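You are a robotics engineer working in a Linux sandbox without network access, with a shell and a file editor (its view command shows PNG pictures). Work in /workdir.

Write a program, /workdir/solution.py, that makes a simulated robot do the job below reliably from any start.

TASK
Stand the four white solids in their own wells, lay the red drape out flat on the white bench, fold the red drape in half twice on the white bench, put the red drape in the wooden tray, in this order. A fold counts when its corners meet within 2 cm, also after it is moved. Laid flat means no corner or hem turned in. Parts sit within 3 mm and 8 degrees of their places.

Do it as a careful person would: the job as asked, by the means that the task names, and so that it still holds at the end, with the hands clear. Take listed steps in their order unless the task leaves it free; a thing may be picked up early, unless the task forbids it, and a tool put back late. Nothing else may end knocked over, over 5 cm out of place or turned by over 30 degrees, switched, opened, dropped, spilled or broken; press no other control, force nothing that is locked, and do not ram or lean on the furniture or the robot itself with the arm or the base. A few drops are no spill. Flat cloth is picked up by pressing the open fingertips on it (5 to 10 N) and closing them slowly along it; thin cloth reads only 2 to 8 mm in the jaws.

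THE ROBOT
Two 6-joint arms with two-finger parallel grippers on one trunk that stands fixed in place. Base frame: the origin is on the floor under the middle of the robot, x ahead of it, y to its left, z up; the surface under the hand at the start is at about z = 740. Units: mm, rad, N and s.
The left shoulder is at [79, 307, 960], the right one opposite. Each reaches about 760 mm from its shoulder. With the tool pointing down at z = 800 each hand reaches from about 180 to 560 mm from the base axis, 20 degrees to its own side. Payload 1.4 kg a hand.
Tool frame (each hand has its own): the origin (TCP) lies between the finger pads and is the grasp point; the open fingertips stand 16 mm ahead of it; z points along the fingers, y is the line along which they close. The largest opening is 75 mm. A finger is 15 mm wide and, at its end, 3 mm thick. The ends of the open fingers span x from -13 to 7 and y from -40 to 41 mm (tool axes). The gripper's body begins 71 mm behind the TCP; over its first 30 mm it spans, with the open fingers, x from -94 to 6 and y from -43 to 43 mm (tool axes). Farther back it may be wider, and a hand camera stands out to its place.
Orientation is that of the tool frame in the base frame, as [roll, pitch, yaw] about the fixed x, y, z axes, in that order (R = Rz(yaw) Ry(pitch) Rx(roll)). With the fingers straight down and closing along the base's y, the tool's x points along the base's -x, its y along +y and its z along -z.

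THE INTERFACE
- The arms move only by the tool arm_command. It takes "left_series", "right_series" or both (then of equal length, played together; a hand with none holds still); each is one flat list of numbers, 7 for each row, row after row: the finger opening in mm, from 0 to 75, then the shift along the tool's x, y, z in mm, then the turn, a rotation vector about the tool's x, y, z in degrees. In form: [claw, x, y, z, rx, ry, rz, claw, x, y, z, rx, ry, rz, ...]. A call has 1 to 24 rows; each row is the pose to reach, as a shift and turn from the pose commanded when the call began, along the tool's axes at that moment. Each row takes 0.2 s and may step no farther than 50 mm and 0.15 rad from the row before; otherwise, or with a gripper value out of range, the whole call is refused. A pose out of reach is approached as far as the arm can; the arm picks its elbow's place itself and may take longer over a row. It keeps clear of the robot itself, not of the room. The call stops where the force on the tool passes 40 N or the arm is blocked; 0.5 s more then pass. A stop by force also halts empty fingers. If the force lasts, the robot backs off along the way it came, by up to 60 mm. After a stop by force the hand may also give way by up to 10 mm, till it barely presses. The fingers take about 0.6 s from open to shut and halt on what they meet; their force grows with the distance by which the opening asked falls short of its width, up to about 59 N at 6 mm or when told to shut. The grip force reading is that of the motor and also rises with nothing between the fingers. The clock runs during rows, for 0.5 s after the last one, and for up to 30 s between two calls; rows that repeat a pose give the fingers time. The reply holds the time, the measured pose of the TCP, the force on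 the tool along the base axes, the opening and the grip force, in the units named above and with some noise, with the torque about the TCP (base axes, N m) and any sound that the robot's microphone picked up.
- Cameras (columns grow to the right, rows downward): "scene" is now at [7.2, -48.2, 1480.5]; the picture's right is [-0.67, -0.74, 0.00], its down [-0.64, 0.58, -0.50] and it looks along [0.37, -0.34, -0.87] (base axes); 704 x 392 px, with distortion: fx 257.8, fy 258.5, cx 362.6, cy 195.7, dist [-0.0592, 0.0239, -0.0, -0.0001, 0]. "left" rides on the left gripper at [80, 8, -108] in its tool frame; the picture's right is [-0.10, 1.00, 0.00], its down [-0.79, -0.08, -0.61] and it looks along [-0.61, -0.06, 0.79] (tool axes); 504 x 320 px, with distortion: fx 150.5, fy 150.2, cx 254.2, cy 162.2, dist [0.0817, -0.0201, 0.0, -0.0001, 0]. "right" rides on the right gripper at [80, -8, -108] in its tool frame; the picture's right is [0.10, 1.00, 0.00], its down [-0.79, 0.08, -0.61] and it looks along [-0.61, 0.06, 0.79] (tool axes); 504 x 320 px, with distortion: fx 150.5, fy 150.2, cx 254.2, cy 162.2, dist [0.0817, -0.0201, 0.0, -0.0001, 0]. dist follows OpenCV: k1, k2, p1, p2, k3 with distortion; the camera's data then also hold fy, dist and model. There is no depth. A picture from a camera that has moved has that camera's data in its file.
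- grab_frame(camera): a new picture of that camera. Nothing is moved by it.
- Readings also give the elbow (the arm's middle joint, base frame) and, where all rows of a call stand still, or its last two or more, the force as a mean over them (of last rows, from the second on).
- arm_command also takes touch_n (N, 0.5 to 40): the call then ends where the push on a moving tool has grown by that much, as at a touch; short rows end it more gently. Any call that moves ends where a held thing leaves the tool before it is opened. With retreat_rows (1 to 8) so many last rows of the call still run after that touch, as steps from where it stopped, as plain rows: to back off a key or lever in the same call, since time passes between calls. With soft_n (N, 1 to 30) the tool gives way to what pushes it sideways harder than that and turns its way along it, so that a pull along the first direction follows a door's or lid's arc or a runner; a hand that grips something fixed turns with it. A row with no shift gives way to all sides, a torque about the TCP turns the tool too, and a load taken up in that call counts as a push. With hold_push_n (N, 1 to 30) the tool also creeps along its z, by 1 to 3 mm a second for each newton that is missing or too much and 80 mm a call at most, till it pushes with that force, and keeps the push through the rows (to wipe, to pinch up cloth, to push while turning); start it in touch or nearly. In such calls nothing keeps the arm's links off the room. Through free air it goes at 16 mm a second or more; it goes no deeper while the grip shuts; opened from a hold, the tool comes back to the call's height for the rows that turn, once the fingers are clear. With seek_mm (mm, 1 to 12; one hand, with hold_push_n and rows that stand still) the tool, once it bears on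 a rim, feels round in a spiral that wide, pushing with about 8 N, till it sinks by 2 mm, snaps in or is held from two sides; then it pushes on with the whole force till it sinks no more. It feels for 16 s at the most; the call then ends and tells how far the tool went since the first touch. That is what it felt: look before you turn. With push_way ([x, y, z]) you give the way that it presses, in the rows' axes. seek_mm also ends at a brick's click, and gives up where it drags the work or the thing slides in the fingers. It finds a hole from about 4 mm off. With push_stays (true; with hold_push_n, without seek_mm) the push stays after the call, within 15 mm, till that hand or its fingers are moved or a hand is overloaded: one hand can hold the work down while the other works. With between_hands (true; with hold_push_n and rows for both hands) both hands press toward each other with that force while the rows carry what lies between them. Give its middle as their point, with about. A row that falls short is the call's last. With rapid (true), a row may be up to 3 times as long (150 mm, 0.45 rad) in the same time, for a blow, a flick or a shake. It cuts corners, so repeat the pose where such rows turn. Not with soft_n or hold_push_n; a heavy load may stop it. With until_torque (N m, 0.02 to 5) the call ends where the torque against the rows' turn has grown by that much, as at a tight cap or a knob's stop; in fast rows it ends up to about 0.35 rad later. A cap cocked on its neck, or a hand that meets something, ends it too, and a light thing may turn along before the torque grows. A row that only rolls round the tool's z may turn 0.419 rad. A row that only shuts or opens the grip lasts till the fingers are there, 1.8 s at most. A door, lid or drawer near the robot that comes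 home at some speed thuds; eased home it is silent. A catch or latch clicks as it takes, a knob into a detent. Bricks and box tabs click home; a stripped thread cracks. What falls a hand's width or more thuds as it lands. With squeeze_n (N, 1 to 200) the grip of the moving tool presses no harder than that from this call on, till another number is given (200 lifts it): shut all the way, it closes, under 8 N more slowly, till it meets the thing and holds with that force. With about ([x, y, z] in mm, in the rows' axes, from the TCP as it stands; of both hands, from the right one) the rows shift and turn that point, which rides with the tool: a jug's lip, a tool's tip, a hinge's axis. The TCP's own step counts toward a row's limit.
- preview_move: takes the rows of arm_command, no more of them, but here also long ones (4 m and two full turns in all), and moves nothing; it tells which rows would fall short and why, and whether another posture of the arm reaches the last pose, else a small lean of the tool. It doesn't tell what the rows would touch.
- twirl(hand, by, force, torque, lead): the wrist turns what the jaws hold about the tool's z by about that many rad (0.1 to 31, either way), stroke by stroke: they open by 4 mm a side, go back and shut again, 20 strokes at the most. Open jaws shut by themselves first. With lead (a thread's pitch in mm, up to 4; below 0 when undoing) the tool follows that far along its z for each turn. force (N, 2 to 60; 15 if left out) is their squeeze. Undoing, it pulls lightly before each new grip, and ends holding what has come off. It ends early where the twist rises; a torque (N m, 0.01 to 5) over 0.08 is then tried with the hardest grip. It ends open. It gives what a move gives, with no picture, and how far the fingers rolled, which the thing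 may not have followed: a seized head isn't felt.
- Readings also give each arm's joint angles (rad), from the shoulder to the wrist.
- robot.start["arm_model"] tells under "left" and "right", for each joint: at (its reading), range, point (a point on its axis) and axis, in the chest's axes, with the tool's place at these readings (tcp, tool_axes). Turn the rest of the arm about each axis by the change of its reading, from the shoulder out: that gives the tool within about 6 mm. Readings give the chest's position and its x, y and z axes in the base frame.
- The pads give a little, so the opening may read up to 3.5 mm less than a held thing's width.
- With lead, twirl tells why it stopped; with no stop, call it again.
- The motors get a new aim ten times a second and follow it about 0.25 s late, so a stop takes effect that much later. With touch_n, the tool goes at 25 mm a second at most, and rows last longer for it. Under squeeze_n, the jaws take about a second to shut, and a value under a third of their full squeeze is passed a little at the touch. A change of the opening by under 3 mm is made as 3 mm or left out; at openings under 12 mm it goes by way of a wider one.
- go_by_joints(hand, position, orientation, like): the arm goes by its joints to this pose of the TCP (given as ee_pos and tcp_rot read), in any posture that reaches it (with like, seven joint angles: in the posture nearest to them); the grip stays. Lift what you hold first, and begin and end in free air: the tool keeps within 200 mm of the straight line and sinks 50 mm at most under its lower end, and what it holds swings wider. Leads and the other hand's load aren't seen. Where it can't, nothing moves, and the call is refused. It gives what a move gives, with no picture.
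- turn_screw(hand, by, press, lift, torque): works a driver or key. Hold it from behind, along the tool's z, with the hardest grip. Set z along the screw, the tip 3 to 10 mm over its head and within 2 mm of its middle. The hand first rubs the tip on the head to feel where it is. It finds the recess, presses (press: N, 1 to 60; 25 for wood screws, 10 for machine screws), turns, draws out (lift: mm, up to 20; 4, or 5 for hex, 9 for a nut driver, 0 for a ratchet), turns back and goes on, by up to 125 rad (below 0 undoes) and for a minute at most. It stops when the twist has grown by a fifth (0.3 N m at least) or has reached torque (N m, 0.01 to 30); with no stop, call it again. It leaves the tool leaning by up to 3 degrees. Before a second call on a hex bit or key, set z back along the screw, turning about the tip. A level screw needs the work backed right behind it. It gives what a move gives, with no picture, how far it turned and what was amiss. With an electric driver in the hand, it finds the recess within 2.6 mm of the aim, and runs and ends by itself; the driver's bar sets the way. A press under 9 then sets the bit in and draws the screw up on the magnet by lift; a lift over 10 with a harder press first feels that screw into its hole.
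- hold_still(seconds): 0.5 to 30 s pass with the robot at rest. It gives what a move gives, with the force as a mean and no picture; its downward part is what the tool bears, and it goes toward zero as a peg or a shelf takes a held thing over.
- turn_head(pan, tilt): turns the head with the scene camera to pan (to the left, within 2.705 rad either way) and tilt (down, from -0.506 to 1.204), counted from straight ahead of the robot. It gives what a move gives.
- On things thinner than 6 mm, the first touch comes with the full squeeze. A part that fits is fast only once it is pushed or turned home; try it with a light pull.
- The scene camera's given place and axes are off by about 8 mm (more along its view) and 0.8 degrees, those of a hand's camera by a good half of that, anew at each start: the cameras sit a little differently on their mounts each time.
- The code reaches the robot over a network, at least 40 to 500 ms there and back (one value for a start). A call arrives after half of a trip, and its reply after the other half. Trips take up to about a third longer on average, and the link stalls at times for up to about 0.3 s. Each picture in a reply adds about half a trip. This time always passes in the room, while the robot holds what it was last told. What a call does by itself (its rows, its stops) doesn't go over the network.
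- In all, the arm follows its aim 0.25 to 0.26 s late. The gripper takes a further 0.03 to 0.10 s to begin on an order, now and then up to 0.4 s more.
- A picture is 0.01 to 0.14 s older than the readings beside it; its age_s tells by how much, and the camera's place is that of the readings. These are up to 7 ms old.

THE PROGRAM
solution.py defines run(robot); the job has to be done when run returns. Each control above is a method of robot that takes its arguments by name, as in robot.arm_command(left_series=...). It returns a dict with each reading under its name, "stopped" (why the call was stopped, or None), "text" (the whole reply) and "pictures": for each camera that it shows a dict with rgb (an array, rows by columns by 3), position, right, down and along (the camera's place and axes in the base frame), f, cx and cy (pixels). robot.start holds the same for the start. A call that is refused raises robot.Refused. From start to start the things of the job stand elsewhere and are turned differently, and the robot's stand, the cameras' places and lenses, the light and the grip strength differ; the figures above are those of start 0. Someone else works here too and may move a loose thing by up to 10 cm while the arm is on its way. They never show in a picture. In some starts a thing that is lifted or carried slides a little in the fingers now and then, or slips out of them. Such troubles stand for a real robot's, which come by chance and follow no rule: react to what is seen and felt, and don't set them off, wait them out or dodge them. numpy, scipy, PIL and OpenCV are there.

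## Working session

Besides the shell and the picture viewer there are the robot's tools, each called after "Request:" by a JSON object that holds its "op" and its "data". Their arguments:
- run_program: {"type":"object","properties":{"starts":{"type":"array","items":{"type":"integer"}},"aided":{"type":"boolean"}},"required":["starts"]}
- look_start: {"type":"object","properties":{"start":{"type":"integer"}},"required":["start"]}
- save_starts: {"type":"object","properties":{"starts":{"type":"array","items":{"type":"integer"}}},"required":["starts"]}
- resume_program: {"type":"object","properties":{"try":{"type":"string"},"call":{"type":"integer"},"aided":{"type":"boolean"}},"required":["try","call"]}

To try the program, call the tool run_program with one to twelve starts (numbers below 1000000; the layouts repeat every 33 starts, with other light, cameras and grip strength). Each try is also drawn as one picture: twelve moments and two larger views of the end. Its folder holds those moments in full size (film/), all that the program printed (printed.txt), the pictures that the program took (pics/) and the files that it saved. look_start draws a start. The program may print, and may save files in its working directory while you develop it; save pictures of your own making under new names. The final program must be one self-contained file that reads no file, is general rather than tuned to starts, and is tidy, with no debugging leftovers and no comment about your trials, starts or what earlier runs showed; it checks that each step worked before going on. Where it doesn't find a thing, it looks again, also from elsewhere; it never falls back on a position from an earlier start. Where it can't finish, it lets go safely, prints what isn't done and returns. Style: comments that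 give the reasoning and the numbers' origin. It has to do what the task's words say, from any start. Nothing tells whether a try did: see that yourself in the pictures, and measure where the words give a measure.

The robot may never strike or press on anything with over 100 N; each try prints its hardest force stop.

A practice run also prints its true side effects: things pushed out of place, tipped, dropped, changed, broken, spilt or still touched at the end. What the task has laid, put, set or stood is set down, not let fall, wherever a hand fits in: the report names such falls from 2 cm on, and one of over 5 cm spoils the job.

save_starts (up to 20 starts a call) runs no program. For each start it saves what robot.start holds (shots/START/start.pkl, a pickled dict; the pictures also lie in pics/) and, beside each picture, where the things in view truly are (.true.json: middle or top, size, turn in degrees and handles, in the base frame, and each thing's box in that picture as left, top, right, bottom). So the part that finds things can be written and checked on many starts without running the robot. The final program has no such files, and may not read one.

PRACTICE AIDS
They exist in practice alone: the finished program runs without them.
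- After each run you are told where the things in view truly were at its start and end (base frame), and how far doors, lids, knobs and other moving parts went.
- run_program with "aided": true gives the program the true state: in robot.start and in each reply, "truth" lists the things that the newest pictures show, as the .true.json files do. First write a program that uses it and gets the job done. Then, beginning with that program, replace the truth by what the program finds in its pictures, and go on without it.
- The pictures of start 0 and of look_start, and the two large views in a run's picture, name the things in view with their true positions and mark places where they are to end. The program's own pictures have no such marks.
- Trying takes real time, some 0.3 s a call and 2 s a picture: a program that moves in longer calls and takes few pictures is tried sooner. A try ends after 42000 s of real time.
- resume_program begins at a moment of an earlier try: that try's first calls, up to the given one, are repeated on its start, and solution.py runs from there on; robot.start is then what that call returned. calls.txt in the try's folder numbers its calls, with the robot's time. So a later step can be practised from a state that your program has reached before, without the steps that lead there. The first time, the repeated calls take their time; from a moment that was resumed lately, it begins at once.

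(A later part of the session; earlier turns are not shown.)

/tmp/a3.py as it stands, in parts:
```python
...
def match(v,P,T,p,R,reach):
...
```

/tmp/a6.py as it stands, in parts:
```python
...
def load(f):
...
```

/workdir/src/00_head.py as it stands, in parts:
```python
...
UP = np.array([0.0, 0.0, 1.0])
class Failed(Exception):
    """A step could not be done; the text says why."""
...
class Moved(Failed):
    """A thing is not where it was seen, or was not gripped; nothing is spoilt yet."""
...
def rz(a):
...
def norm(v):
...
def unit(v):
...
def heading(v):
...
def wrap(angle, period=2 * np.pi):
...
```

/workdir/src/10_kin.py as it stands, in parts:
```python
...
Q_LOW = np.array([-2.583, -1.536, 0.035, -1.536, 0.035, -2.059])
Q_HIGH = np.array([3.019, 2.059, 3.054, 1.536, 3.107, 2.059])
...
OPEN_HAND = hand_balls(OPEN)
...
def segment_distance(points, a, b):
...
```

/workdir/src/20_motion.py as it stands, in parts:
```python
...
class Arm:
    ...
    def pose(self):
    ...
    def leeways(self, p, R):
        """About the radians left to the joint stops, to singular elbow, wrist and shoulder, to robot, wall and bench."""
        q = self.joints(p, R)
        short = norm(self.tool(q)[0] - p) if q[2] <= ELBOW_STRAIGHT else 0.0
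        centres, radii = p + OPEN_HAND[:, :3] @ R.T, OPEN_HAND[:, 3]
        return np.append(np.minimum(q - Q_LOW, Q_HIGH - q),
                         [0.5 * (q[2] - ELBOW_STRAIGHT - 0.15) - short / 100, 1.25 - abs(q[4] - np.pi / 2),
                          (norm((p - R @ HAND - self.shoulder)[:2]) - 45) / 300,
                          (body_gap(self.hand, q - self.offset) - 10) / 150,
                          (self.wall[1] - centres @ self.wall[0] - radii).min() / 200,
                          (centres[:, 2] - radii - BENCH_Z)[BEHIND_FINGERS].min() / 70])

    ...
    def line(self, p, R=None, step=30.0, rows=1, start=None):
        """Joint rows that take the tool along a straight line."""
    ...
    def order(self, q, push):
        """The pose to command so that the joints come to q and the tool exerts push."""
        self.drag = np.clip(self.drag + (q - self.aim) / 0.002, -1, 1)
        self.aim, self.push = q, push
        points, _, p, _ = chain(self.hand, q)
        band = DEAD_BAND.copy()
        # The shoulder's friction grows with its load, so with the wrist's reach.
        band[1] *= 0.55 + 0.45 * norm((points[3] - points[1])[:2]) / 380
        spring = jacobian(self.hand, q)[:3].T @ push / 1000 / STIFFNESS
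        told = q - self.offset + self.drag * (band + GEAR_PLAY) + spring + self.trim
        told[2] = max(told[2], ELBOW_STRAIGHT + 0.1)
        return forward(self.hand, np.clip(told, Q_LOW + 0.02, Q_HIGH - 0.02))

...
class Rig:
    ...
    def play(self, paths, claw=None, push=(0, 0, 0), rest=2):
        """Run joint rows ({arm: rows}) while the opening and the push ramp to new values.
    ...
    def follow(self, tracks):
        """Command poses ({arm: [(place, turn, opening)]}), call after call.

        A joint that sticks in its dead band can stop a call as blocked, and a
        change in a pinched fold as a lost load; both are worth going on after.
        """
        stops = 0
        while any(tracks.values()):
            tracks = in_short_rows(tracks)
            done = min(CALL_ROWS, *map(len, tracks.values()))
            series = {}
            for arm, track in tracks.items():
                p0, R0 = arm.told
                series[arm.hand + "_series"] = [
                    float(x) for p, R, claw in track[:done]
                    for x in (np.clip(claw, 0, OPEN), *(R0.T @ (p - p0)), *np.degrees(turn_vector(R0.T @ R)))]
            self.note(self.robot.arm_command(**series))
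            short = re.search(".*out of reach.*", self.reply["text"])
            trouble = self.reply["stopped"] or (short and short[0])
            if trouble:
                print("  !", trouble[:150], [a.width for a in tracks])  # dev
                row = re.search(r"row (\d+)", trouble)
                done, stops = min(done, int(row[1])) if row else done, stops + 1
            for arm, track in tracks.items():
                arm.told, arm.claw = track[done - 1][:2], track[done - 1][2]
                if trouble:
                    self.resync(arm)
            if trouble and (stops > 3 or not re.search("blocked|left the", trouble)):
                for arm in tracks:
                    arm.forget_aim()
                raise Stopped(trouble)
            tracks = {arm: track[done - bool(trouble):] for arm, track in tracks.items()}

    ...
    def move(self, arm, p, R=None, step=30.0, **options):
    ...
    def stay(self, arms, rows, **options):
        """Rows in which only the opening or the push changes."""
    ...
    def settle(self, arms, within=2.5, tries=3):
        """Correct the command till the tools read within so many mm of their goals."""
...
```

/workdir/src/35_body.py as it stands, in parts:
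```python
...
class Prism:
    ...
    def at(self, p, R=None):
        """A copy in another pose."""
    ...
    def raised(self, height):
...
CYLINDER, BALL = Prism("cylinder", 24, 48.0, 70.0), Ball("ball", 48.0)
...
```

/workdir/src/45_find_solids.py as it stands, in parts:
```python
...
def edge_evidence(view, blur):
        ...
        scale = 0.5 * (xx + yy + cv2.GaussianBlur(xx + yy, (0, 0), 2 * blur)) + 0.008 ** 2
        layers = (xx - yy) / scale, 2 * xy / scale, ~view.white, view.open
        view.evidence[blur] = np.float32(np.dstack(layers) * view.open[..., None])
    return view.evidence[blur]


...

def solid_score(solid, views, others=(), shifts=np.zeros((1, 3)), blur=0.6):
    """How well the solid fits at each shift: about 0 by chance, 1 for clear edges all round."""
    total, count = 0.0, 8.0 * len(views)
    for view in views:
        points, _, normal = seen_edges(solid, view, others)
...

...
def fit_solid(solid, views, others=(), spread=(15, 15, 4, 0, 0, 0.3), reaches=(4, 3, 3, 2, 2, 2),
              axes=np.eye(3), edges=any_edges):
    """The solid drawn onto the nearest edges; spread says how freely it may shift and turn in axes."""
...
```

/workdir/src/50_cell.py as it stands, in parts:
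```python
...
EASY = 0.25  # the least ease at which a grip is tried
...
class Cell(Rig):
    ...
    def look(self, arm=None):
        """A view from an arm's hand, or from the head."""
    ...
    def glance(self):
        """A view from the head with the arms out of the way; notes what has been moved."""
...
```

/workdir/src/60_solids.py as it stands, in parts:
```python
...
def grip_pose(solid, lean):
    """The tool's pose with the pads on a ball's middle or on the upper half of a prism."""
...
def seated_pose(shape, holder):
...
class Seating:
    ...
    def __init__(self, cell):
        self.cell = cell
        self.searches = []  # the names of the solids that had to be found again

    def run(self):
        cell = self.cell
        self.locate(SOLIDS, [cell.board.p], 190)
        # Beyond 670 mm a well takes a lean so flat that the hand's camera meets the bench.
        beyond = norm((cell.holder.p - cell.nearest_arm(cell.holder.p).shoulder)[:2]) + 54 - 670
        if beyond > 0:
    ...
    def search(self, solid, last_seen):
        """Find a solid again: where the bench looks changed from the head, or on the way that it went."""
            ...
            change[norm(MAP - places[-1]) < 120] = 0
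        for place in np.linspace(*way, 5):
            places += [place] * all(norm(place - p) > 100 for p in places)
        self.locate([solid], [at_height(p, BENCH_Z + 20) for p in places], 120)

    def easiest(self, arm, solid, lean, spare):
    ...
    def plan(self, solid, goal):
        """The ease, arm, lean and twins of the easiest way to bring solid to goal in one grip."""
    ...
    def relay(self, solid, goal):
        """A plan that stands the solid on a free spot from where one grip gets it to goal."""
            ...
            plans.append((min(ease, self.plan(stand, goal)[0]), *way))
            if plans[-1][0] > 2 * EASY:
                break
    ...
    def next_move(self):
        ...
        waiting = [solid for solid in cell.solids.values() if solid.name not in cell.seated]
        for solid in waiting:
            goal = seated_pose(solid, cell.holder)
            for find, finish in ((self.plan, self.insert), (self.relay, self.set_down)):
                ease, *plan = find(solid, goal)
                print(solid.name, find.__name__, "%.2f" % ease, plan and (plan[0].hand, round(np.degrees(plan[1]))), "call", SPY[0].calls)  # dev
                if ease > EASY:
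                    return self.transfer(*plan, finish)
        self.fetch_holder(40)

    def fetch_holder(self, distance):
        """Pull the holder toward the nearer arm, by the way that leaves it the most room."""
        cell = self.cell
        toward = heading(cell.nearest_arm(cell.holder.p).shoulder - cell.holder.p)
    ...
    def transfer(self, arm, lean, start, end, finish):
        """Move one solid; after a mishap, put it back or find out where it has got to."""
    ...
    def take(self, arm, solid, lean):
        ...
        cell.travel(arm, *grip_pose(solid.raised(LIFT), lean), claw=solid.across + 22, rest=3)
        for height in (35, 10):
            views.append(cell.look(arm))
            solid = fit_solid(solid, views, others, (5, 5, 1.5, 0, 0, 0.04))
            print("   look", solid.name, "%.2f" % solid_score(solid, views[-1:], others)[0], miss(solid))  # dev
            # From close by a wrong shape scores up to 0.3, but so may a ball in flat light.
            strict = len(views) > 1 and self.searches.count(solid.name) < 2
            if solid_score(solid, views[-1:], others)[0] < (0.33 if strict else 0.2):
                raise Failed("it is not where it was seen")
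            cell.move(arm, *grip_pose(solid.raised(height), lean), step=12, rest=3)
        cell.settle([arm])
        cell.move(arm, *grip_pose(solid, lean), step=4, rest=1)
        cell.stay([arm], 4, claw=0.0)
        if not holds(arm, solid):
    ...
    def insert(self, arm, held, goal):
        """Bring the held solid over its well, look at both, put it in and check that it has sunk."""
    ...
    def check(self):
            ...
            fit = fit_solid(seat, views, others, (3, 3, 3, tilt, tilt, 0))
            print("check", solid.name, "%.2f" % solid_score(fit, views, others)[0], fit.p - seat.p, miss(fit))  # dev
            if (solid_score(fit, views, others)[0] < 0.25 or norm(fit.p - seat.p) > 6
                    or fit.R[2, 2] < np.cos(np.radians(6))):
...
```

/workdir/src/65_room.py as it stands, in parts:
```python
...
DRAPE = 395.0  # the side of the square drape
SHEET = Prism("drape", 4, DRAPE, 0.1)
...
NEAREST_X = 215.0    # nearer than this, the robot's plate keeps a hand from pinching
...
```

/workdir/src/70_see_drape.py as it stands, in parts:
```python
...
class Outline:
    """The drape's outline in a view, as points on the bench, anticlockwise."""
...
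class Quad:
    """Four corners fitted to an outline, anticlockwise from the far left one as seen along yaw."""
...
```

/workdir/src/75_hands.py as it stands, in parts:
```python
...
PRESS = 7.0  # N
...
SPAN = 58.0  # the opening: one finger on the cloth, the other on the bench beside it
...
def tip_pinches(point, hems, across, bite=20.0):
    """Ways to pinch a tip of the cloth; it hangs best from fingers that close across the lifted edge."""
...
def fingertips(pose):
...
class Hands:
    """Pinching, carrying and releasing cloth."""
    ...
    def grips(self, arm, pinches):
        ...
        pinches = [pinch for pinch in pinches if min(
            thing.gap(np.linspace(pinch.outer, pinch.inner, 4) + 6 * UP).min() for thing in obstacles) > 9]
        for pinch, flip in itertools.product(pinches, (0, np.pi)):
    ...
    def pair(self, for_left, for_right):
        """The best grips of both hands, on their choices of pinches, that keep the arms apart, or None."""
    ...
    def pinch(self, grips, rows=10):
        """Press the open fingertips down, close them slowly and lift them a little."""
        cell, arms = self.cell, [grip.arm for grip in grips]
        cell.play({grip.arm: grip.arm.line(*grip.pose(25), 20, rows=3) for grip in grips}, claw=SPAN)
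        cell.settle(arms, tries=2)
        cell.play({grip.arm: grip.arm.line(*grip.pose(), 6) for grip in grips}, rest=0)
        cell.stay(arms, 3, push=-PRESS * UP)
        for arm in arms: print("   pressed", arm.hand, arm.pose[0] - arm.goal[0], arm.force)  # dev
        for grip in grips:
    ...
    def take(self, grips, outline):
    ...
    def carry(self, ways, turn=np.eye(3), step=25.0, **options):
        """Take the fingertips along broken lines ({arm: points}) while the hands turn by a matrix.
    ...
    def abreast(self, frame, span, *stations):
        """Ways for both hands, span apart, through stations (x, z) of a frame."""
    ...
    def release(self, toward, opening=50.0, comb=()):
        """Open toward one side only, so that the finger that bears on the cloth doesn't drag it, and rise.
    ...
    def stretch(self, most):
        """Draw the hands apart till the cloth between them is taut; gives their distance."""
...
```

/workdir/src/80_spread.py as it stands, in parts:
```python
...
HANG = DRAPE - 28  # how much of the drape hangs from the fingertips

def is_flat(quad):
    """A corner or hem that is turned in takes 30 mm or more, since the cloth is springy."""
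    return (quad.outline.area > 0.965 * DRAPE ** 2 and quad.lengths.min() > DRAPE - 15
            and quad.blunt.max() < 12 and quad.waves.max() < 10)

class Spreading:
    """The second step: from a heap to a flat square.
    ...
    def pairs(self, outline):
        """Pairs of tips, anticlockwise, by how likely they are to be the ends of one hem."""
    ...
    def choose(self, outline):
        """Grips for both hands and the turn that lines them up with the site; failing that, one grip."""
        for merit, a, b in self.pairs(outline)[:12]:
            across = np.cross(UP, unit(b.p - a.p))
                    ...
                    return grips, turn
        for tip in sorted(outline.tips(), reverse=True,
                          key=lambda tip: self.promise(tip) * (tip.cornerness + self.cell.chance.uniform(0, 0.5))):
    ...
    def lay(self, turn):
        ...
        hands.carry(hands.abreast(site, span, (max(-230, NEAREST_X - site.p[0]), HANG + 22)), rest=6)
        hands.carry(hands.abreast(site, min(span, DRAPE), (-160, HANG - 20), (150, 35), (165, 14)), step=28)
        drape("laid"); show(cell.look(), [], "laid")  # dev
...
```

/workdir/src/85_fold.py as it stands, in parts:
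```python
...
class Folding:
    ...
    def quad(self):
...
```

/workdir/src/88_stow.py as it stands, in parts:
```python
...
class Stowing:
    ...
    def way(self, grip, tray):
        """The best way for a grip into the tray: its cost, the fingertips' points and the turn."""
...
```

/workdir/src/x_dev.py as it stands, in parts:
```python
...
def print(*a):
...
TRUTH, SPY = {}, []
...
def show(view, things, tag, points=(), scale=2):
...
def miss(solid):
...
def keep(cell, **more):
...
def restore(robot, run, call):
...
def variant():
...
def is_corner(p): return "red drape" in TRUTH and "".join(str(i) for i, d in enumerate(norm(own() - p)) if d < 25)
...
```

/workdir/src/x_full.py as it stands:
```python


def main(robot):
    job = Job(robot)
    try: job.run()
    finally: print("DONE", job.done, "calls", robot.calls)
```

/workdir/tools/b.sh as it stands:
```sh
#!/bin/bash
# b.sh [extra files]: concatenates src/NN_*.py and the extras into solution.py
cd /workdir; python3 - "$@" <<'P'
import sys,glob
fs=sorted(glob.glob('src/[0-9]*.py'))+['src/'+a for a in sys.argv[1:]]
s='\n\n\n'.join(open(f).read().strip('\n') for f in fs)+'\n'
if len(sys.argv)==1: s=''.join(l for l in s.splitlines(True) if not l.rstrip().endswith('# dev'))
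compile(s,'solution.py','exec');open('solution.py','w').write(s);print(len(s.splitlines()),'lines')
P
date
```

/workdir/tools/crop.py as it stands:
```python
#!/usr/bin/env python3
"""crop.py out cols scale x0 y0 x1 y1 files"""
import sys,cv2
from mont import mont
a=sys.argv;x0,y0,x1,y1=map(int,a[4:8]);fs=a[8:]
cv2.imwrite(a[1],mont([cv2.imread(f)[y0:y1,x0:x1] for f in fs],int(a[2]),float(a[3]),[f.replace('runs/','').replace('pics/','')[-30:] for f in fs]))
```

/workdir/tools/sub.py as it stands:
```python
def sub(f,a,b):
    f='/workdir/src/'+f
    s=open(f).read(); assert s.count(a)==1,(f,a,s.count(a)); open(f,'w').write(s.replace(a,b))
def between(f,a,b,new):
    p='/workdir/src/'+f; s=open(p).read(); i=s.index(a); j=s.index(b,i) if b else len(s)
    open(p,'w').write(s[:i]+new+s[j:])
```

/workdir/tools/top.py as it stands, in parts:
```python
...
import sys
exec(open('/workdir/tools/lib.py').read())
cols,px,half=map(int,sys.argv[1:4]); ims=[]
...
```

View /workdir/v/a.png

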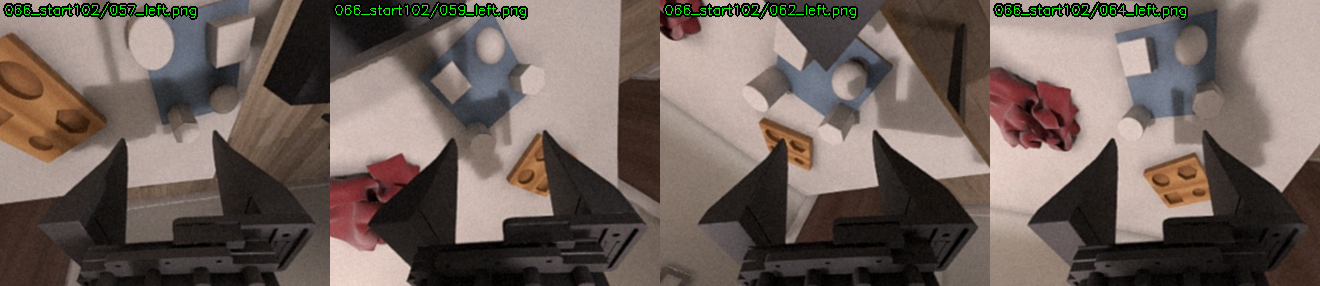

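```bash
cd /workdir && cat > /tmp/e.py <<'E'
import sys; sys.path.insert(0,'/workdir/tools')
from sub import sub,between
f='45_find_solids.py'
sub(f,'''        layers = (xx - yy) / scale, 2 * xy / scale, ~view.white, view.open
''','''        coloured = view.wood | view.red | view.blue | (view.grey < 0.15)
        layers = (xx - yy) / scale, 2 * xy / scale, 0.8 * coloured + 0.2 * ~view.white, view.open
''')
sub(f,'''shifts=np.zeros((1, 3)), blur=0.6):
    """How well the solid fits at each shift: about 0 by chance, 1 for clear edges all round."""
    total, count = 0.0, 8.0 * len(views)
''','''shifts=np.zeros((1, 3)), blur=0.6, unseen=0.0):
    """How well the solid fits at each shift: about 0 by chance, 1 for clear edges all round.

    The less the views show of it, the nearer the score comes to unseen.
    """
    total, count = 8.0 * len(views) * unseen, 8.0 * len(views)
''')
f='60_solids.py'
between(f,'        for height in (35, 10):','        cell.move(arm, *grip_pose(solid, lean), step=4','''        for height in (35, 10):
            views.append(cell.look(arm))
            solid = fit_solid(solid, views, others, (5, 5, 1.5, 0, 0, 0.04))
            print("   look", solid.name, "%.2f" % solid_score(solid, views, others, unseen=0.6)[0], miss(solid))  # dev
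            # One view may show white on white poorly, so a solid that has been found anew is trusted more.
            if solid_score(solid, views, others, unseen=0.6)[0] < 0.3 * 0.6 ** self.searches.count(solid.name):
                raise Failed("it is not where it was seen")
            cell.move(arm, *grip_pose(solid.raised(height), lean), step=12, rest=3)
            if height == 10 and arm.pose[0][2] > arm.goal[0][2] + 8:
                raise Failed("a finger has landed on it")
            cell.settle([arm])
''')
sub(f,'''"%.2f" % solid_score(fit, views, others)[0], fit.p - seat.p''','''"%.2f" % solid_score(fit, views, others, unseen=0.6)[0], fit.p - seat.p''')
sub(f,'''if (solid_score(fit, views, others)[0] < 0.25 or''','''if (solid_score(fit, views, others, unseen=0.6)[0] < 0.2 or''')
sub(f,'''Beyond 670 mm a well''','''Beyond 660 mm a well''')
sub(f,'''+ 54 - 670''','''+ 54 - 660''')
between(f,'''        for solid in waiting:''','''        self.fetch_holder(40)''','''        for solid in waiting:
            goal = seated_pose(solid, cell.holder)
            ways = [(*self.plan(solid, goal), self.insert)]
            # A ball that is put down may roll away.
            if ways[0][0] < EASY or ways[0][0] < 2 * EASY and solid.name not in (BALL.name, *self.relayed):
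                ways.append((*self.relay(solid, goal), self.set_down))
                self.relayed.add(solid.name)
            ease, *way = max(ways, key=first)
            print(solid.name, way[-1].__name__, ["%.2f" % w[0] for w in ways], way[1:] and (way[0].hand, round(np.degrees(way[1]))), "call", SPY[0].calls)  # dev
            if ease > EASY:
                return self.transfer(*way)
''')
sub(f,'''found again
''','''found again
        self.relayed = set()
''')
sub(f,'if plans[-1][0] > 2 * EASY:','if plans[-1][0] > 3 * EASY:')
sub(f,'''        for place in np.linspace(*way, 5):
            places += [place] * all(norm(place - p) > 100 for p in places)
''','''        for place in np.linspace(*way, 5):
            places += [place] * all(norm(place - p) > 100 for p in places)
        places.sort(key=lambda place: segment_distance(place, *way) > 110)
''')
f='20_motion.py'
sub(f,'''        centres, radii = p + OPEN_HAND[:, :3] @ R.T, OPEN_HAND[:, 3]
''','''        centres, radii = p + OPEN_HAND[:, :3] @ R.T, OPEN_HAND[:, 3]
        # Within 0.35 rad of a straight elbow, its friction alone reads as 40 N and stops the arm.
''')
sub(f,'ELBOW_STRAIGHT - 0.15) - short','ELBOW_STRAIGHT - 0.35) - short')
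sub(f,'''else done, stops + 1''','''else done, stops + 1 + ("outside" in trouble)''')
f='75_hands.py'
sub(f,'''for thing in obstacles) > 9]''','''for thing in obstacles) > 15]''')
sub(f,'''        cell.play({grip.arm: grip.arm.line(*grip.pose(25), 20, rows=3) for grip in grips}, claw=SPAN)
        cell.settle(arms, tries=2)
        cell.play({grip.arm: grip.arm.line(*grip.pose(), 6) for grip in grips}, rest=0)
        cell.stay(arms, 3, push=-PRESS * UP)
''','''        cell.play({grip.arm: grip.arm.line(*grip.pose(30), 20, rows=3) for grip in grips}, claw=SPAN)
        cell.settle(arms, tries=2)
        cell.play({grip.arm: grip.arm.line(*grip.pose(8), 6) for grip in grips}, rest=0)
        if any(arm.pose[0][2] > arm.goal[0][2] + 13 for arm in arms):
            raise Moved("a finger has landed on something")
        cell.play({grip.arm: grip.arm.line(*grip.pose(), rows=4) for grip in grips}, push=-PRESS * UP)
''')
f='80_spread.py'
sub(f,'''def is_flat(quad):
    """A corner or hem that is turned in takes 30 mm or more, since the cloth is springy."""
    return (quad.outline.area > 0.965 * DRAPE ** 2 and quad.lengths.min() > DRAPE - 15
            and quad.blunt.max() < 12 and quad.waves.max() < 10)''','''def is_flat(quad):
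    """The cloth is springy, so whatever is turned in takes 20 mm or more from the outline."""
    return (quad.outline.area > 0.965 * DRAPE ** 2 and quad.lengths.min() > DRAPE - 15
            and quad.blunt.max() < 14 and quad.waves.max() < 13)''')
between(f,'''        for merit, a, b in self.pairs(outline)[:12]:''','''        for tip in sorted(outline.tips()''','''        best = 0.0, None, 0.0
        for merit, a, b in self.pairs(outline)[:12]:
            across = np.cross(UP, unit(b.p - a.p))
            for tips in ((a, b), (b, a)):
                turn = wrap(self.site.yaw + np.pi / 2 - heading(tips[0].p - tips[1].p))
                if merit > best[0] and abs(turn) < 1.9:
                    grips = self.hands.pair(*(tip_pinches(tip.p, tip.hems, across) for tip in tips))
                    # Fingers that close along the lifted edge curl the hems beside it.
                    squareness = np.prod([0.3 + 0.7 * (g.pinch.way @ across) ** 4 for g in grips]) if grips else 0
                    print("  pair %.3f %.2f" % (merit, squareness), [(t.p[:2].round().tolist(), round(float(t.cornerness), 2), is_corner(t.p)) for t in tips])  # dev
                    best = max(best, (merit * squareness * (1 - 0.15 * turn ** 2), grips, turn), key=first)
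        if best[1]:
            return best[1:]
''')
sub(f,'(150, 35), (165, 14))','(135, 35), (150, 14))')
E
python3 /tmp/e.py; grep -B3 -h -E "joint [46] at its end" runs/066_start10[024]/log.txt | grep -vE "^Tak|^Let" | cut -c1-200 | head -20; grep -h "at its end" runs/066_start10[024]/texts.txt | python3 -c "
import sys,re
for l in sys.stdin:
    h=re.search(r'(left|right) hand out',l)[1]; t=eval(l[l.index('{'):])['text']
    print(l.split()[0],h,[x.split(': ')[1] for x in t.split('\n') if re.match(h+'_(ee_pos|joint)',x)])
"; grep -n "Q_LOW\b.*=\|Q_HIGH.*=\|^ELBOW_STR" src/10_kin.py
```

```text
   shut right [-7.  -1.7  2.1] [-8.3 -2.4  9.7]
   widths [1.6, 1.9] call 295
   lack 0.00 [  1. -29.  -1.  38. -20. -26.]
  ! left hand out of reach, approached as far as the arm can: row 12 (row 12: joint 4 at its end (1 is at the shoulder); short by 17.0 mm and 0.035 rad) [1.6, 1.9]
--
   shut right [  2.2 -13.2  -1.8] [-9.3 -6.   8.8]
   widths [1.9, 2.7] call 549
   lack 0.01 [ 13. -53.  28.  74.  -6.   6.]
  ! right hand out of reach, approached as far as the arm can: row 15 (row 15: joint 4 at its end (1 is at the shoulder); short by 2.0 mm and 0.07 rad) [1.9, 2.7]
   lack 0.01 [ 15. -23.  25.  47. -21.  10.]
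  ! right hand out of reach, approached as far as the arm can: row 1 (row 1: joint 4 at its end (1 is at the shoulder); short by 2.0 mm and 0.087 rad) [1.9, 2.7]
--
   lack 0.00 [-18. -36. -12.  14. -42. -22.]
   stretch 297 280
   lack 0.02 [-49. -30. -28.  22. -32. -11.]
  ! left hand out of reach, approached as far as the arm can: row 2 (row 2: joint 6 at its end (1 is at the shoulder); short by 26.0 mm and 0.052 rad) [1.8, 3.1]
297 left ['[429.0, 280.7, 1111.9]', '[0.194, 0.26, 0.0, 1.025, 1.525, 1.646, -1.145]']
551 right ['[468.5, -42.3, 1068.7]', '[0.674, 0.717, 0.0, 0.525, 1.517, 2.129, 1.208]']
554 right ['[469.2, -42.0, 1067.7]', '[0.668, 0.719, 0.0, 0.524, 1.52, 2.115, 1.234]']
600 left ['[326.1, 185.1, 1151.9]', '[0.672, -0.33, 0.0, 1.599, 1.358, 2.26, 2.039]']
7:Q_LOW = np.array([-2.583, -1.536, 0.035, -1.536, 0.035, -2.059])
8:Q_HIGH = np.array([3.019, 2.059, 3.054, 1.536, 3.107, 2.059])
12:ELBOW_STRAIGHT = np.arctan2(-FOREARM[0], FOREARM[2])
```

```bash
cd /workdir && cat > /tmp/e.py <<'E'
import sys; sys.path.insert(0,'/workdir/tools')
from sub import sub,between
f='20_motion.py'
sub(f,'np.minimum(q - Q_LOW, Q_HIGH - q),','np.minimum(q - self.offset - Q_LOW, Q_HIGH + self.offset - q),')
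sub(f,'Q_LOW + 0.02, Q_HIGH - 0.02','Q_LOW + 0.04, Q_HIGH - 0.04')
sub(f,'''        A joint that sticks in its dead band can stop a call as blocked, and a
        change in a pinched fold as a lost load; both are worth going on after.
''','''        A joint that sticks in its dead band can stop a call as blocked, and a change in a pinched
        fold as a lost load. These are worth going on after, as is a joint that grazes its end.
''')
sub(f,'"blocked|left the"','"blocked|left the|at its end"')
sub(f,'track[done - bool(trouble):]','track[done - bool(trouble and not short):]')
E
python3 /tmp/e.py; tools/b.sh x_dev.py x_full.py; cat > tools/sum.sh <<'E'
#!/bin/bash
# sum.sh RUN: the main events of each start
cd /workdir; for d in runs/$1_start*; do echo "== $d"; grep -E "^[A-Z][a-z]|SEATED|GAPS|DONE|Error|Failed:|^shift|^real" $d/log.txt | grep -vE "^Traceback|^During" | sed 's/ hand out of reach, approached as far as the arm can: row [0-9]* (row [0-9]*//; s/stopped in row [0-9]* //; s/the force on the tool passed its limit at//; s/(the readings.*//; s/; the commanded.*//; s/  */ /g; s/Taking the drape anew/anew/' | cut -c1-${2:-130} | uniq | head -${3:-40}; grep -E "DRAPE spread|^GAPS1" $d/log.txt | sed 's/.*open \([0-9.]*\).*/\1/; s/^GAPS1.*/|/' | tr '\n' ' '; echo; done
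E
```

```text
2678 lines
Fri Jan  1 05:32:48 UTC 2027
```

Request:
{"op": "run_program", "data": {"starts": [100,102,103,104,106], "aided": true}}

```text
start 100: the program ran to its end; ended at 860 s after 460 calls; force stops 0; side effects: none; picture: runs/067_start100/film.png
truly, at the start (base frame, mm): wooden holder middle [511.0, 524.0, 752.0], turned 50.0 degrees; white cube middle [234.0, 455.0, 770.0], turned -93.0 degrees; white cylinder middle [388.0, 456.0, 764.0], turned -86.0 degrees; white six-sided prism middle [321.0, 588.0, 776.0], turned -102.0 degrees; white ball middle [238.0, 539.0, 774.0], turned -93.0 degrees; red drape middle [443.0, 166.0, 758.0], its own corners [[483.0, 195.0, 740.0], [377.0, 268.0, 745.0], [440.0, 133.0, 741.0], [558.0, 116.0, 741.0]], 23% lying open; drape tray top [326.0, -211.0, 745.0], turned -95.0 degrees; parts board middle [276.0, 494.0, 747.0], turned -93.0 degrees; wooden tray middle [326.0, -211.0, 754.0], turned -95.0 degrees
truly, at the end (base frame, mm): wooden holder middle [510.0, 525.0, 752.0], turned 50.0 degrees; white cube middle [514.0, 471.0, 770.0], turned -39.0 degrees; white cylinder middle [456.0, 520.0, 783.0], turned 80.0 degrees; white six-sided prism middle [504.0, 578.0, 779.0], turned -130.0 degrees; white ball middle [563.0, 529.0, 781.0], turned -100.0 degrees; red drape middle [320.0, -211.0, 750.0], its own corners [[423.0, -154.0, 747.0], [418.0, -120.0, 746.0], [431.0, -153.0, 765.0], [425.0, -140.0, 746.0]], 26% lying open; white bench top [496.0, 190.0, 740.0], turned 90.0 degrees; drape tray top [326.0, -212.0, 745.0], turned -95.0 degrees; parts board middle [275.0, 495.0, 747.0], turned -93.0 degrees

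start 102: the program ran to its end; ended at 1261 s after 660 calls; force stops 0; side effects: none; picture: runs/067_start102/film.png
truly, at the start (base frame, mm): wooden holder middle [518.0, 488.0, 752.0], turned 123.0 degrees; white cube middle [228.0, 381.0, 770.0], turned -77.0 degrees; white cylinder middle [336.0, 376.0, 783.0], turned 109.0 degrees; white six-sided prism middle [278.0, 503.0, 779.0], turned -68.0 degrees; white ball middle [209.0, 463.0, 774.0], turned -77.0 degrees; red drape middle [380.0, 122.0, 759.0], its own corners [[412.0, 154.0, 741.0], [303.0, 226.0, 741.0], [370.0, 54.0, 741.0], [491.0, 42.0, 741.0]], 25% lying open; white bench top [496.0, 140.0, 740.0], turned 90.0 degrees; drape tray top [343.0, -281.0, 745.0], turned -92.0 degrees; parts board middle [257.0, 431.0, 747.0], turned -77.0 degrees; wooden tray middle [343.0, -281.0, 754.0], turned -92.0 degrees
truly, at the end (base frame, mm): wooden holder middle [516.0, 488.0, 752.0], turned 123.0 degrees; red drape middle [496.0, 102.0, 742.0], its own corners [[619.0, -93.0, 761.0], [610.0, 280.0, 750.0], [313.0, 304.0, 741.0], [322.0, -74.0, 760.0]], 86% lying open; white bench top [496.0, 140.0, 740.0], turned 90.0 degrees; drape tray top [346.0, -297.0, 745.0], turned -92.0 degrees; wooden tray middle [346.0, -297.0, 754.0], turned -92.0 degrees; parts board middle [265.0, 431.0, 747.0], turned -77.0 degrees

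start 103: the program ran to its end; ended at 1321 s after 619 calls; force stops 0; side effects: none; picture: runs/067_start103/film.png
truly, at the start (base frame, mm): wooden holder middle [675.0, -124.0, 752.0], turned -144.0 degrees; white cube middle [500.0, 125.0, 770.0], turned -140.0 degrees; white cylinder middle [552.0, 65.0, 783.0], turned -140.0 degrees; white six-sided prism middle [616.0, 119.0, 779.0], turned -140.0 degrees; white ball middle [564.0, 180.0, 774.0], turned -140.0 degrees; red drape middle [442.0, -210.0, 760.0], its own corners [[471.0, -201.0, 743.0], [428.0, -83.0, 741.0], [404.0, -267.0, 741.0], [458.0, -322.0, 741.0]], 24% lying open; white bench top [485.0, -287.0, 740.0], turned 45.0 degrees; wooden tray middle [97.0, -487.0, 754.0], turned -133.0 degrees; parts board middle [558.0, 122.0, 747.0], turned -140.0 degrees
truly, at the end (base frame, mm): wooden holder middle [721.0, -76.0, 752.0], turned -141.0 degrees; white cube middle [727.0, -23.0, 770.0], turned -141.0 degrees; white cylinder middle [774.0, -82.0, 783.0], turned -134.0 degrees; white six-sided prism middle [715.0, -129.0, 779.0], turned 155.0 degrees; white ball middle [668.0, -70.0, 781.0], turned -77.0 degrees; red drape middle [441.0, -340.0, 755.0], its own corners [[443.0, -487.0, 742.0], [432.0, -219.0, 748.0], [514.0, -518.0, 748.0], [448.0, -272.0, 747.0]], 27% lying open; white bench top [485.0, -287.0, 740.0], turned 45.0 degrees; drape tray top [64.0, -510.0, 745.0], turned -132.0 degrees; wooden tray middle [64.0, -510.0, 754.0], turned -132.0 degrees

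start 104: the program ran to its end; ended at 1333 s after 635 calls; force stops 0; side effects: drape tray was pushed out of place; picture: runs/067_start104/film.png
truly, at the start (base frame, mm): wooden holder middle [525.0, 410.0, 752.0], turned 157.0 degrees; white cube middle [226.0, 429.0, 770.0], turned -84.0 degrees; white cylinder middle [305.0, 437.0, 783.0], turned -84.0 degrees; white six-sided prism middle [318.0, 531.0, 779.0], turned -72.0 degrees; white ball middle [217.0, 512.0, 774.0], turned -84.0 degrees; red drape middle [380.0, 162.0, 762.0], its own corners [[400.0, 188.0, 740.0], [295.0, 250.0, 741.0], [379.0, 95.0, 741.0], [499.0, 101.0, 743.0]], 23% lying open; white bench top [496.0, 140.0, 740.0], turned 90.0 degrees; drape tray top [319.0, -105.0, 745.0], turned -96.0 degrees; parts board middle [261.0, 475.0, 747.0], turned -84.0 degrees; wooden tray middle [319.0, -105.0, 754.0], turned -96.0 degrees
truly, at the end (base frame, mm): wooden holder middle [523.0, 410.0, 752.0], turned 157.0 degrees; white cube middle [572.0, 430.0, 770.0], turned -23.0 degrees; red drape middle [475.0, 22.0, 742.0], its own corners [[338.0, -184.0, 780.0], [693.0, -119.0, 741.0], [628.0, 253.0, 741.0], [265.0, 167.0, 750.0]], 96% lying open; white bench top [496.0, 140.0, 740.0], turned 90.0 degrees; drape tray top [319.0, -327.0, 745.0], turned -96.0 degrees; wooden tray middle [319.0, -327.0, 754.0], turned -96.0 degrees

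start 106: the program ran to its end; ended at 1980 s after 915 calls; force stops 0; side effects: drape tray was pushed out of place; picture: runs/067_start106/film.png
truly, at the start (base frame, mm): wooden holder middle [627.0, -114.0, 752.0], turned 38.0 degrees; white cube middle [450.0, 145.0, 770.0], turned -162.0 degrees; white cylinder middle [475.0, 69.0, 783.0], turned -162.0 degrees; white six-sided prism middle [555.0, 95.0, 779.0], turned -162.0 degrees; white ball middle [530.0, 171.0, 774.0], turned -162.0 degrees; red drape middle [311.0, -259.0, 759.0], its own corners [[362.0, -270.0, 741.0], [337.0, -134.0, 741.0], [288.0, -278.0, 741.0], [317.0, -384.0, 741.0]], 24% lying open; white bench top [414.0, -287.0, 740.0], turned 45.0 degrees; wooden tray middle [82.0, -457.0, 754.0], turned -147.0 degrees; parts board middle [502.0, 120.0, 747.0], turned -162.0 degrees
truly, at the end (base frame, mm): wooden holder middle [695.0, -5.0, 752.0], turned 41.0 degrees; white cube middle [692.0, -58.0, 770.0], turned -139.0 degrees; white cylinder middle [641.0, -2.0, 783.0], turned -179.0 degrees; white six-sided prism middle [699.0, 49.0, 779.0], turned -20.0 degrees; white ball middle [749.0, -9.0, 781.0], turned -162.0 degrees; red drape middle [435.0, -291.0, 742.0], its own corners [[284.0, -488.0, 741.0], [237.0, -129.0, 746.0], [557.0, -80.0, 741.0], [638.0, -437.0, 741.0]], 89% lying open; white bench top [414.0, -287.0, 740.0], turned 45.0 degrees; parts board middle [504.0, 119.0, 747.0], turned -162.0 degrees
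```

```bash
cd /workdir; tools/sum.sh 067 120 22
```

```text
== runs/067_start100
Looking for the six-sided prism again: it is not where it was seen.
SEATED call 180 real 249
shift tray [ 0. -34.7] 0 0.97 right [-137. 0. -2.] 5.0 -5 call 182
anew: the drape no longer lies where it was seen.
Looking again: the drape no longer lies where it was seen.
Laying the drape out again: the drape could not be gripped.
GAPS1 [-11. 0. 13.] [-20. 1. 11.] worst 23
GAPS2 [-31. -14. 0.] [-31. -7. 6.] [-35. -4. 19.] worst 40 xy 35
GAPS3 [-31. -14. 0.] [-31. -7. 6.] [-35. -4. 19.] worst 40 xy 35
GAPS3 [-20. -5. 0.] [-34. -2. 1.] [-33. -9. 19.] worst 39 xy 34
shift tray [-2.3 31.2] 1 0.98 right [-137. -35. -2.] 5.0 0 call 446
DONE 4 calls 460
real 1768
0.23 0.72 0.69 0.69 0.81 0.99 0.99 | 
== runs/067_start102
Looking for the cube again: (left hand): the arm was blocked (hand on something outside)
Looking for the cylinder again: it is not where it was seen.
SEATED call 253 real 344
shift tray [ 0. -17.3] 0 0.98 right [-137. 0. -2.] 5.0 0 call 256
anew: the drape has slipped from the fingers.
anew: the drape no longer lies where it was seen.
DONE 1 calls 660
<run_path>.Failed: the drape would not lie flat
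real 2679
0.25 0.67 0.97 0.91 0.89 0.9 0.9 0.31 0.43 0.43 0.43 0.82 0.74 0.88 0.87 0.92 
== runs/067_start103
shift holder [-49.9 -14. ] 0 0.46 right [ 38. -67. 0.] 16.0 35 call 60
shift holder [-52.9 -13.4] -2 0.45 right [ 38. -67. 0.] 16.0 35 call 78
SEATED call 253 real 397
shift holder [96. 72.] 0 0.03 right [38. 38. 20.] 44.0 55 call 256
shift tray [-34.7 -17.3] 0 0.95 right [-137. 35. -2.] 5.0 0 call 272
anew: the drape no longer lies where it was seen.
anew: the fingers got no cloth.
DONE 1 calls 619
<run_path>.Failed: the drape would not lie flat
real 2511
0.24 0.65 0.65 0.65 0.65 0.65 0.25 0.55 0.97 0.87 0.87 0.86 0.97 0.89 0.94 0.28 
== runs/067_start104
SEATED call 183 real 281
shift tray [ 0. -225.3] 0 0.96 right [-137. -35. -2.] 5.0 0 call 186
DONE 1 calls 635
<run_path>.Failed: the drape would not lie flat
real 3159
0.24 0.28 0.63 0.96 0.95 0.96 0.92 0.9 0.93 0.82 0.72 0.81 0.9 0.89 0.85 0.95 
== runs/067_start106
The commanded pose is taken from the reading: it found no way there; nothing moved
Looking from where the left arm stopped: left: the arm would meet the robot's body; short by 32.0 mm and 0.087 rad)
Putting the six-sided prism back: its well is out of reach now.
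Looking for the six-sided prism again: it is not where it was seen.
Looking for the ball again: it is not where it was seen.
Putting the ball back: its well is out of reach now.
SEATED call 561 real 901
shift holder [ 60. 108.] 0 0.22 right [-38. -38. 20.] 44.0 55 call 564
shift tray [-69.3 -34.7] 0 0.90 right [-137. -35. -2.] 5.0 -5 call 579
anew: the fingers got no cloth.
GAPS1 [-20. -1. 4.] [-8. 14. 35.] worst 39
GAPS2 [-2. 5. 1.] [10. 54. 2.] [19. 38. 7.] worst 55 xy 55
GAPS3 [-2. -5. 1.] [ 10. -54. 2.] [ 19. -38. 7.] worst 55 xy 55
Laying the drape out again: no hand can draw the drape into the tray.
DONE 1 calls 915
 if time.time() - T0 > LIMIT: raise TimeoutError("dev limit")
TimeoutError: dev limit
real 3300
0.24 0.25 0.82 0.98 | 0.25 0.24 0.33 0.39 0.31 0.79 0.83 0.89 
```

```bash
cd /workdir && python3 tools/top.py 7 200 270 $(ls runs/067_start102/dbg_*spread.pkl | sed -n '2,8p') $(ls runs/067_start103/dbg_*spread.pkl | sed -n '9,15p') $(ls runs/067_start104/dbg_*spread.pkl | sed -n '3,16p'); for s in 102 103 104; do grep -A1 "DRAPE spread.*open 0.9[5-9]" runs/067_start$s/log.txt | grep -v "^--" | sed 's/call.*//; s/DRAPE spread//; s/  */ /g; s/quad [^l]*//' | paste - - | cut -c1-210; done
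```

```text
 [[628, 299, 741], [242, 263, 741], [281, -117, 743], [654, -89, 760]] open 0.97 top 760.0 	 len [390. 377.1 393.4 393.7] blunt [5.8 4.1 4.1 6.8] waves [ 2.8 2.8 10.5 4.7] area 0.975
 [[400, -635, 741], [240, -281, 741], [593, -109, 741], [693, -442, 756]] open 0.97 top 759.0 	 len [392.3 394.6 360.2 394.5] blunt [4.2 5.1 5.5 3.5] waves [ 4.3 3.4 10.7 24.8] area 0.970
 [[323, -578, 746], [253, -229, 741], [598, -100, 741], [646, -445, 744]] open 0.97 top 759.0 	 len [388.1 363.3 367.8 387.4] blunt [ 4.5 3.3 6.4 13.5] waves [27.4 10.6 4.6 20.7] area 0.967
 [[253, 239, 741], [643, 236, 752], [640, -113, 758], [278, -128, 740]] open 0.96 top 760.0 	 len [400.6 382.4 394.3 370.2] blunt [ 1. 2.8 13.5 4.1] waves [ 1.8 5.3 15. 7.6] area 0.970
 [[615, 258, 757], [275, 242, 741], [265, -119, 742], [635, -128, 756]] open 0.95 top 758.0 	 len [373.4 384.6 392.4 395.3] blunt [ 8.2 2.2 10.1 10.2] waves [ 2.6 12.1 9.4 4. ] area 0.947
 [[323, 266, 741], [691, 240, 747], [647, -135, 758], [312, -112, 741]] open 0.96 top 758.0 	 len [371. 400.7 373.3 382.6] blunt [2.9 1. 8.1 4.4] waves [ 2.2 22.4 1.2 3.2] area 0.971
 [[322, -123, 741], [275, 212, 758], [653, 239, 745], [657, -132, 743]] open 0.95 top 762.0 	 len [396.3 355.4 375.7 378.1] blunt [ 5.6 13.2 8.2 11.3] waves [ 4.3 10.5 24.6 9.3] area 0.949
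```

View /workdir/v/a.png

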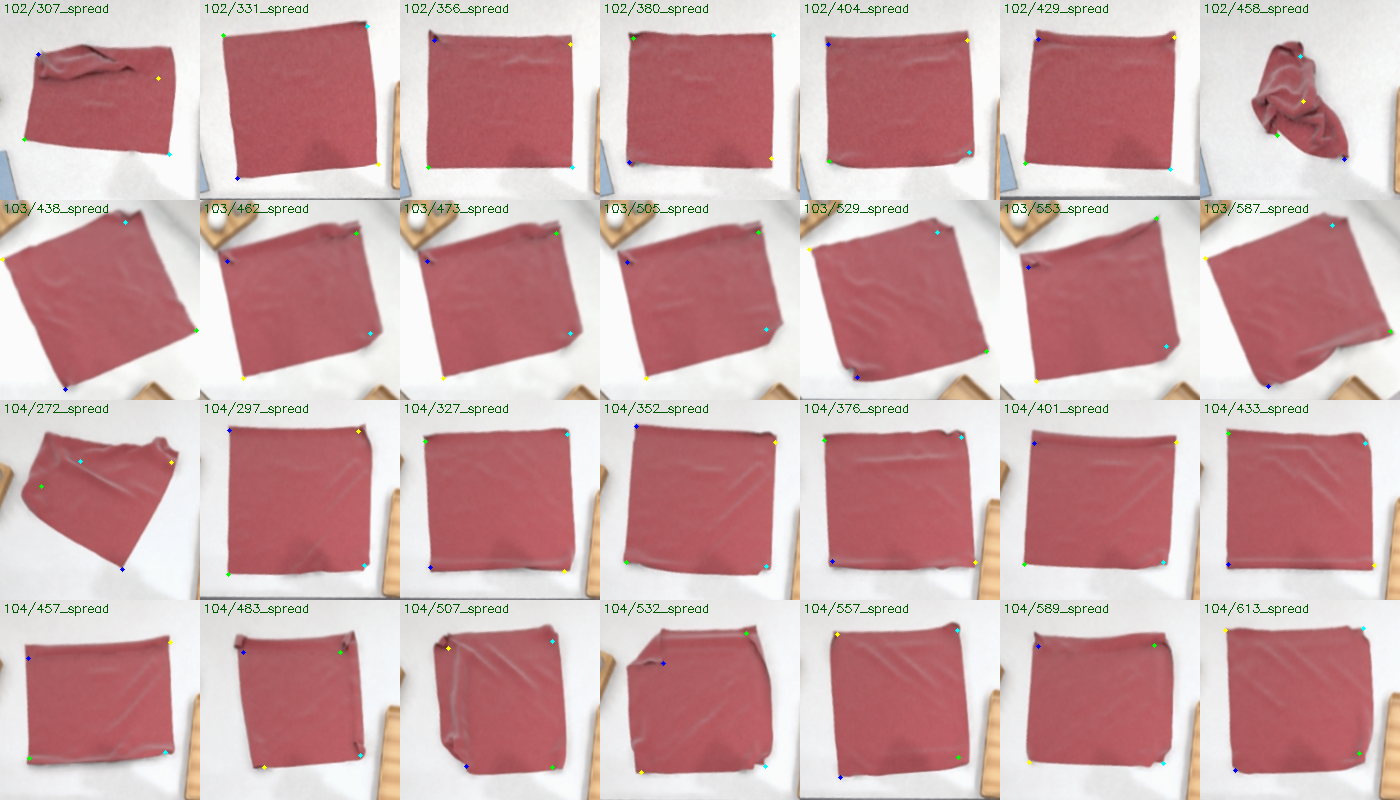

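```bash
cd /workdir
cat > src/x_run.py <<'E'


def main(robot):
    v = variant()
    c, more = restore(robot, v["run"], v["call"]); h = Hands(c); s = Spreading(h); s.site = site = SHEET.at(*more["site"])
    def rel(): return ((np.array(TRUTH["red drape"]["own_corners"]) - site.p) @ site.R).round()
    for z, comb in v["tests"]:
        o = Outline(c.glance()); grips, turn = s.choose(o); s.take(grips, o)
        span = norm(fingertips(c.left.pose) - fingertips(c.right.pose))
        h.carry({arm: [fingertips(arm.goal) + 120 * UP] for arm in c.arms}, rest=0)
        h.carry(h.abreast(site, span, (-100, HANG + 45)), rz(turn), step=35)
        span = h.stretch(560)
        h.carry(h.abreast(site, span, (max(-230, NEAREST_X - site.p[0]), HANG + 22)), rest=6)
        top = sorted(np.argsort(-rel()[:, 2])[:2], key=lambda i: -rel()[i, 1]); low = [i for i in range(4) if i not in top]
        h.carry(h.abreast(site, min(span, DRAPE), (-160, HANG - 20), (185 - 0.6 * z, z)), step=28)
        show(c.look(), [], "laid"); a = rel(); t = [((fingertips(arm.pose) - site.p) @ site.R).round() for arm in c.arms]
        show(c.look(c.left), [], "hand")
        s.last_held = [fingertips(arm.goal) for arm in c.arms]
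        h.release(site.R[:, 0], v.get("op", 24), np.array([[x, 0, zz] for x, zz in comb]) @ site.R.T)
        o = Outline(c.glance()); show(o.view, [], "spread"); keep(c, site=(site.p, site.R)); b = rel()
        print("REL", z, comb, "tips", *t, "held", *a[top], "->", *b[top], "low", *b[low], "drag %.0f" % (b - a)[low, 0].mean(), TRUTH["red drape"]["lies_open"], is_flat(Quad(o, site.yaw)), robot.calls)
E
tools/b.sh x_dev.py x_run.py; echo 'run="067_start102",call=331,tests=[(60,[(50,25),(75,15)])]*2+[(40,[(35,22),(60,15)])]*2' > /tmp/variants
```

```text
2693 lines
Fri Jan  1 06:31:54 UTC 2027
```

Request:
{"op": "resume_program", "data": {"try": "067_start102", "call": 331, "aided": true}}

```text
start 102: the program ran to its end; ended at 777 s after 103 calls; force stops 0; side effects: none; picture: runs/068_start102/film.png
truly, at the start (base frame, mm): wooden holder middle [518.0, 488.0, 752.0], turned 123.0 degrees; white cube middle [228.0, 381.0, 770.0], turned -77.0 degrees; white cylinder middle [336.0, 376.0, 783.0], turned 109.0 degrees; white six-sided prism middle [278.0, 503.0, 779.0], turned -68.0 degrees; white ball middle [209.0, 463.0, 774.0], turned -77.0 degrees; red drape middle [380.0, 122.0, 759.0], its own corners [[412.0, 154.0, 741.0], [303.0, 226.0, 741.0], [370.0, 54.0, 741.0], [491.0, 42.0, 741.0]], 25% lying open; white bench top [496.0, 140.0, 740.0], turned 90.0 degrees; drape tray top [343.0, -281.0, 745.0], turned -92.0 degrees; parts board middle [257.0, 431.0, 747.0], turned -77.0 degrees; wooden tray middle [343.0, -281.0, 754.0], turned -92.0 degrees
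truly, at the end (base frame, mm): wooden holder middle [516.0, 488.0, 752.0], turned 123.0 degrees; white cube middle [567.0, 478.0, 770.0], turned -57.0 degrees; white cylinder middle [505.0, 435.0, 783.0], turned 170.0 degrees; white six-sided prism middle [462.0, 500.0, 779.0], turned -57.0 degrees; white ball middle [527.0, 541.0, 781.0], turned -62.0 degrees; red drape middle [457.0, 88.0, 742.0], its own corners [[585.0, 284.0, 747.0], [284.0, 272.0, 744.0], [329.0, -110.0, 741.0], [611.0, -87.0, 758.0]], 86% lying open; white bench top [496.0, 140.0, 740.0], turned 90.0 degrees; drape tray top [346.0, -297.0, 745.0], turned -92.0 degrees; parts board middle [265.0, 431.0, 747.0], turned -77.0 degrees
```

```bash
cd /workdir; d=$(ls -d runs/* | tail -1); echo $d; grep -E "^REL|Error|Failed|Moved|^real" $d/log.txt | sed 's/\. / /g; s/\.\]/]/g; s/  */ /g'
```

```text
runs/068_start102
REL 60 [(50, 25), (75, 15)] tips [144 184 55] [ 146 -188 51] held [147 184 54] [ 140 -193 61] -> [142 181 12] [ 129 -193 17] low [-194 198 1] [-166 -183 1] drag 2 0.89 False 357
REL 60 [(50, 25), (75, 15)] tips [146 184 53] [ 145 -188 50] held [147 183 55] [ 144 -175 49] -> [140 189 11] [ 167 -186 12] low [-176 153 1] [-108 -207 1] drag 1 0.89 False 382
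REL 40 [(35, 22), (60, 15)] tips [162 183 39] [ 158 -187 34] held [163 183 38] [ 161 -191 33] -> [159 187 7] [ 183 -196 14] low [-183 162 1] [-113 -214 1] drag 0 0.88 False 408
REL 40 [(35, 22), (60, 15)] tips [160 186 33] [ 157 -191 33] held [162 183 36] [ 155 -177 31] -> [135 184 7] [ 161 -187 18] low [-166 172 4] [-121 -210 1] drag 0 0.86 False 434
real 997
```

```bash
cd /workdir && d=runs/068_start102; python3 tools/top.py 4 300 250 $d/dbg_*spread.pkl; cp v/a.png v/b.png; python3 tools/crop.py v/c.png 4 0.6 250 100 750 480 $d/dbg_*hand.jpg; python3 -c "
import cv2,numpy as np
a,b=cv2.imread('v/b.png'),cv2.imread('v/c.png'); cv2.imwrite('v/a.png',np.vstack([a,b[:,:1200]]))"; grep -E "pressed|shut|widths|lack" $d/log.txt | head -9
```

```text
   pressed left [-7.8  2.   0.8] [-3.   3.9 19.6]
   pressed right [-3.6 -3.3 -0.3] [ 1.2  0.3 13.6]
   shut left [-11.   1.   1.] [-4.5  4.  13.2]
   shut right [-8.  -5.  -0.2] [-6.1 -1.6 11.7]
   widths [1.7, 2] call 344
   lack 0.00 [ -2. -31.   1.  19. -26.   1.]
   lack 0.00 [ -2. -31.   1.  19. -26.   1.]
   lack 0.00 [ -2. -31.   1.  19. -26.   1.]
   lack 0.04 [  7. -39. -14.  22. -21.   1.]
```

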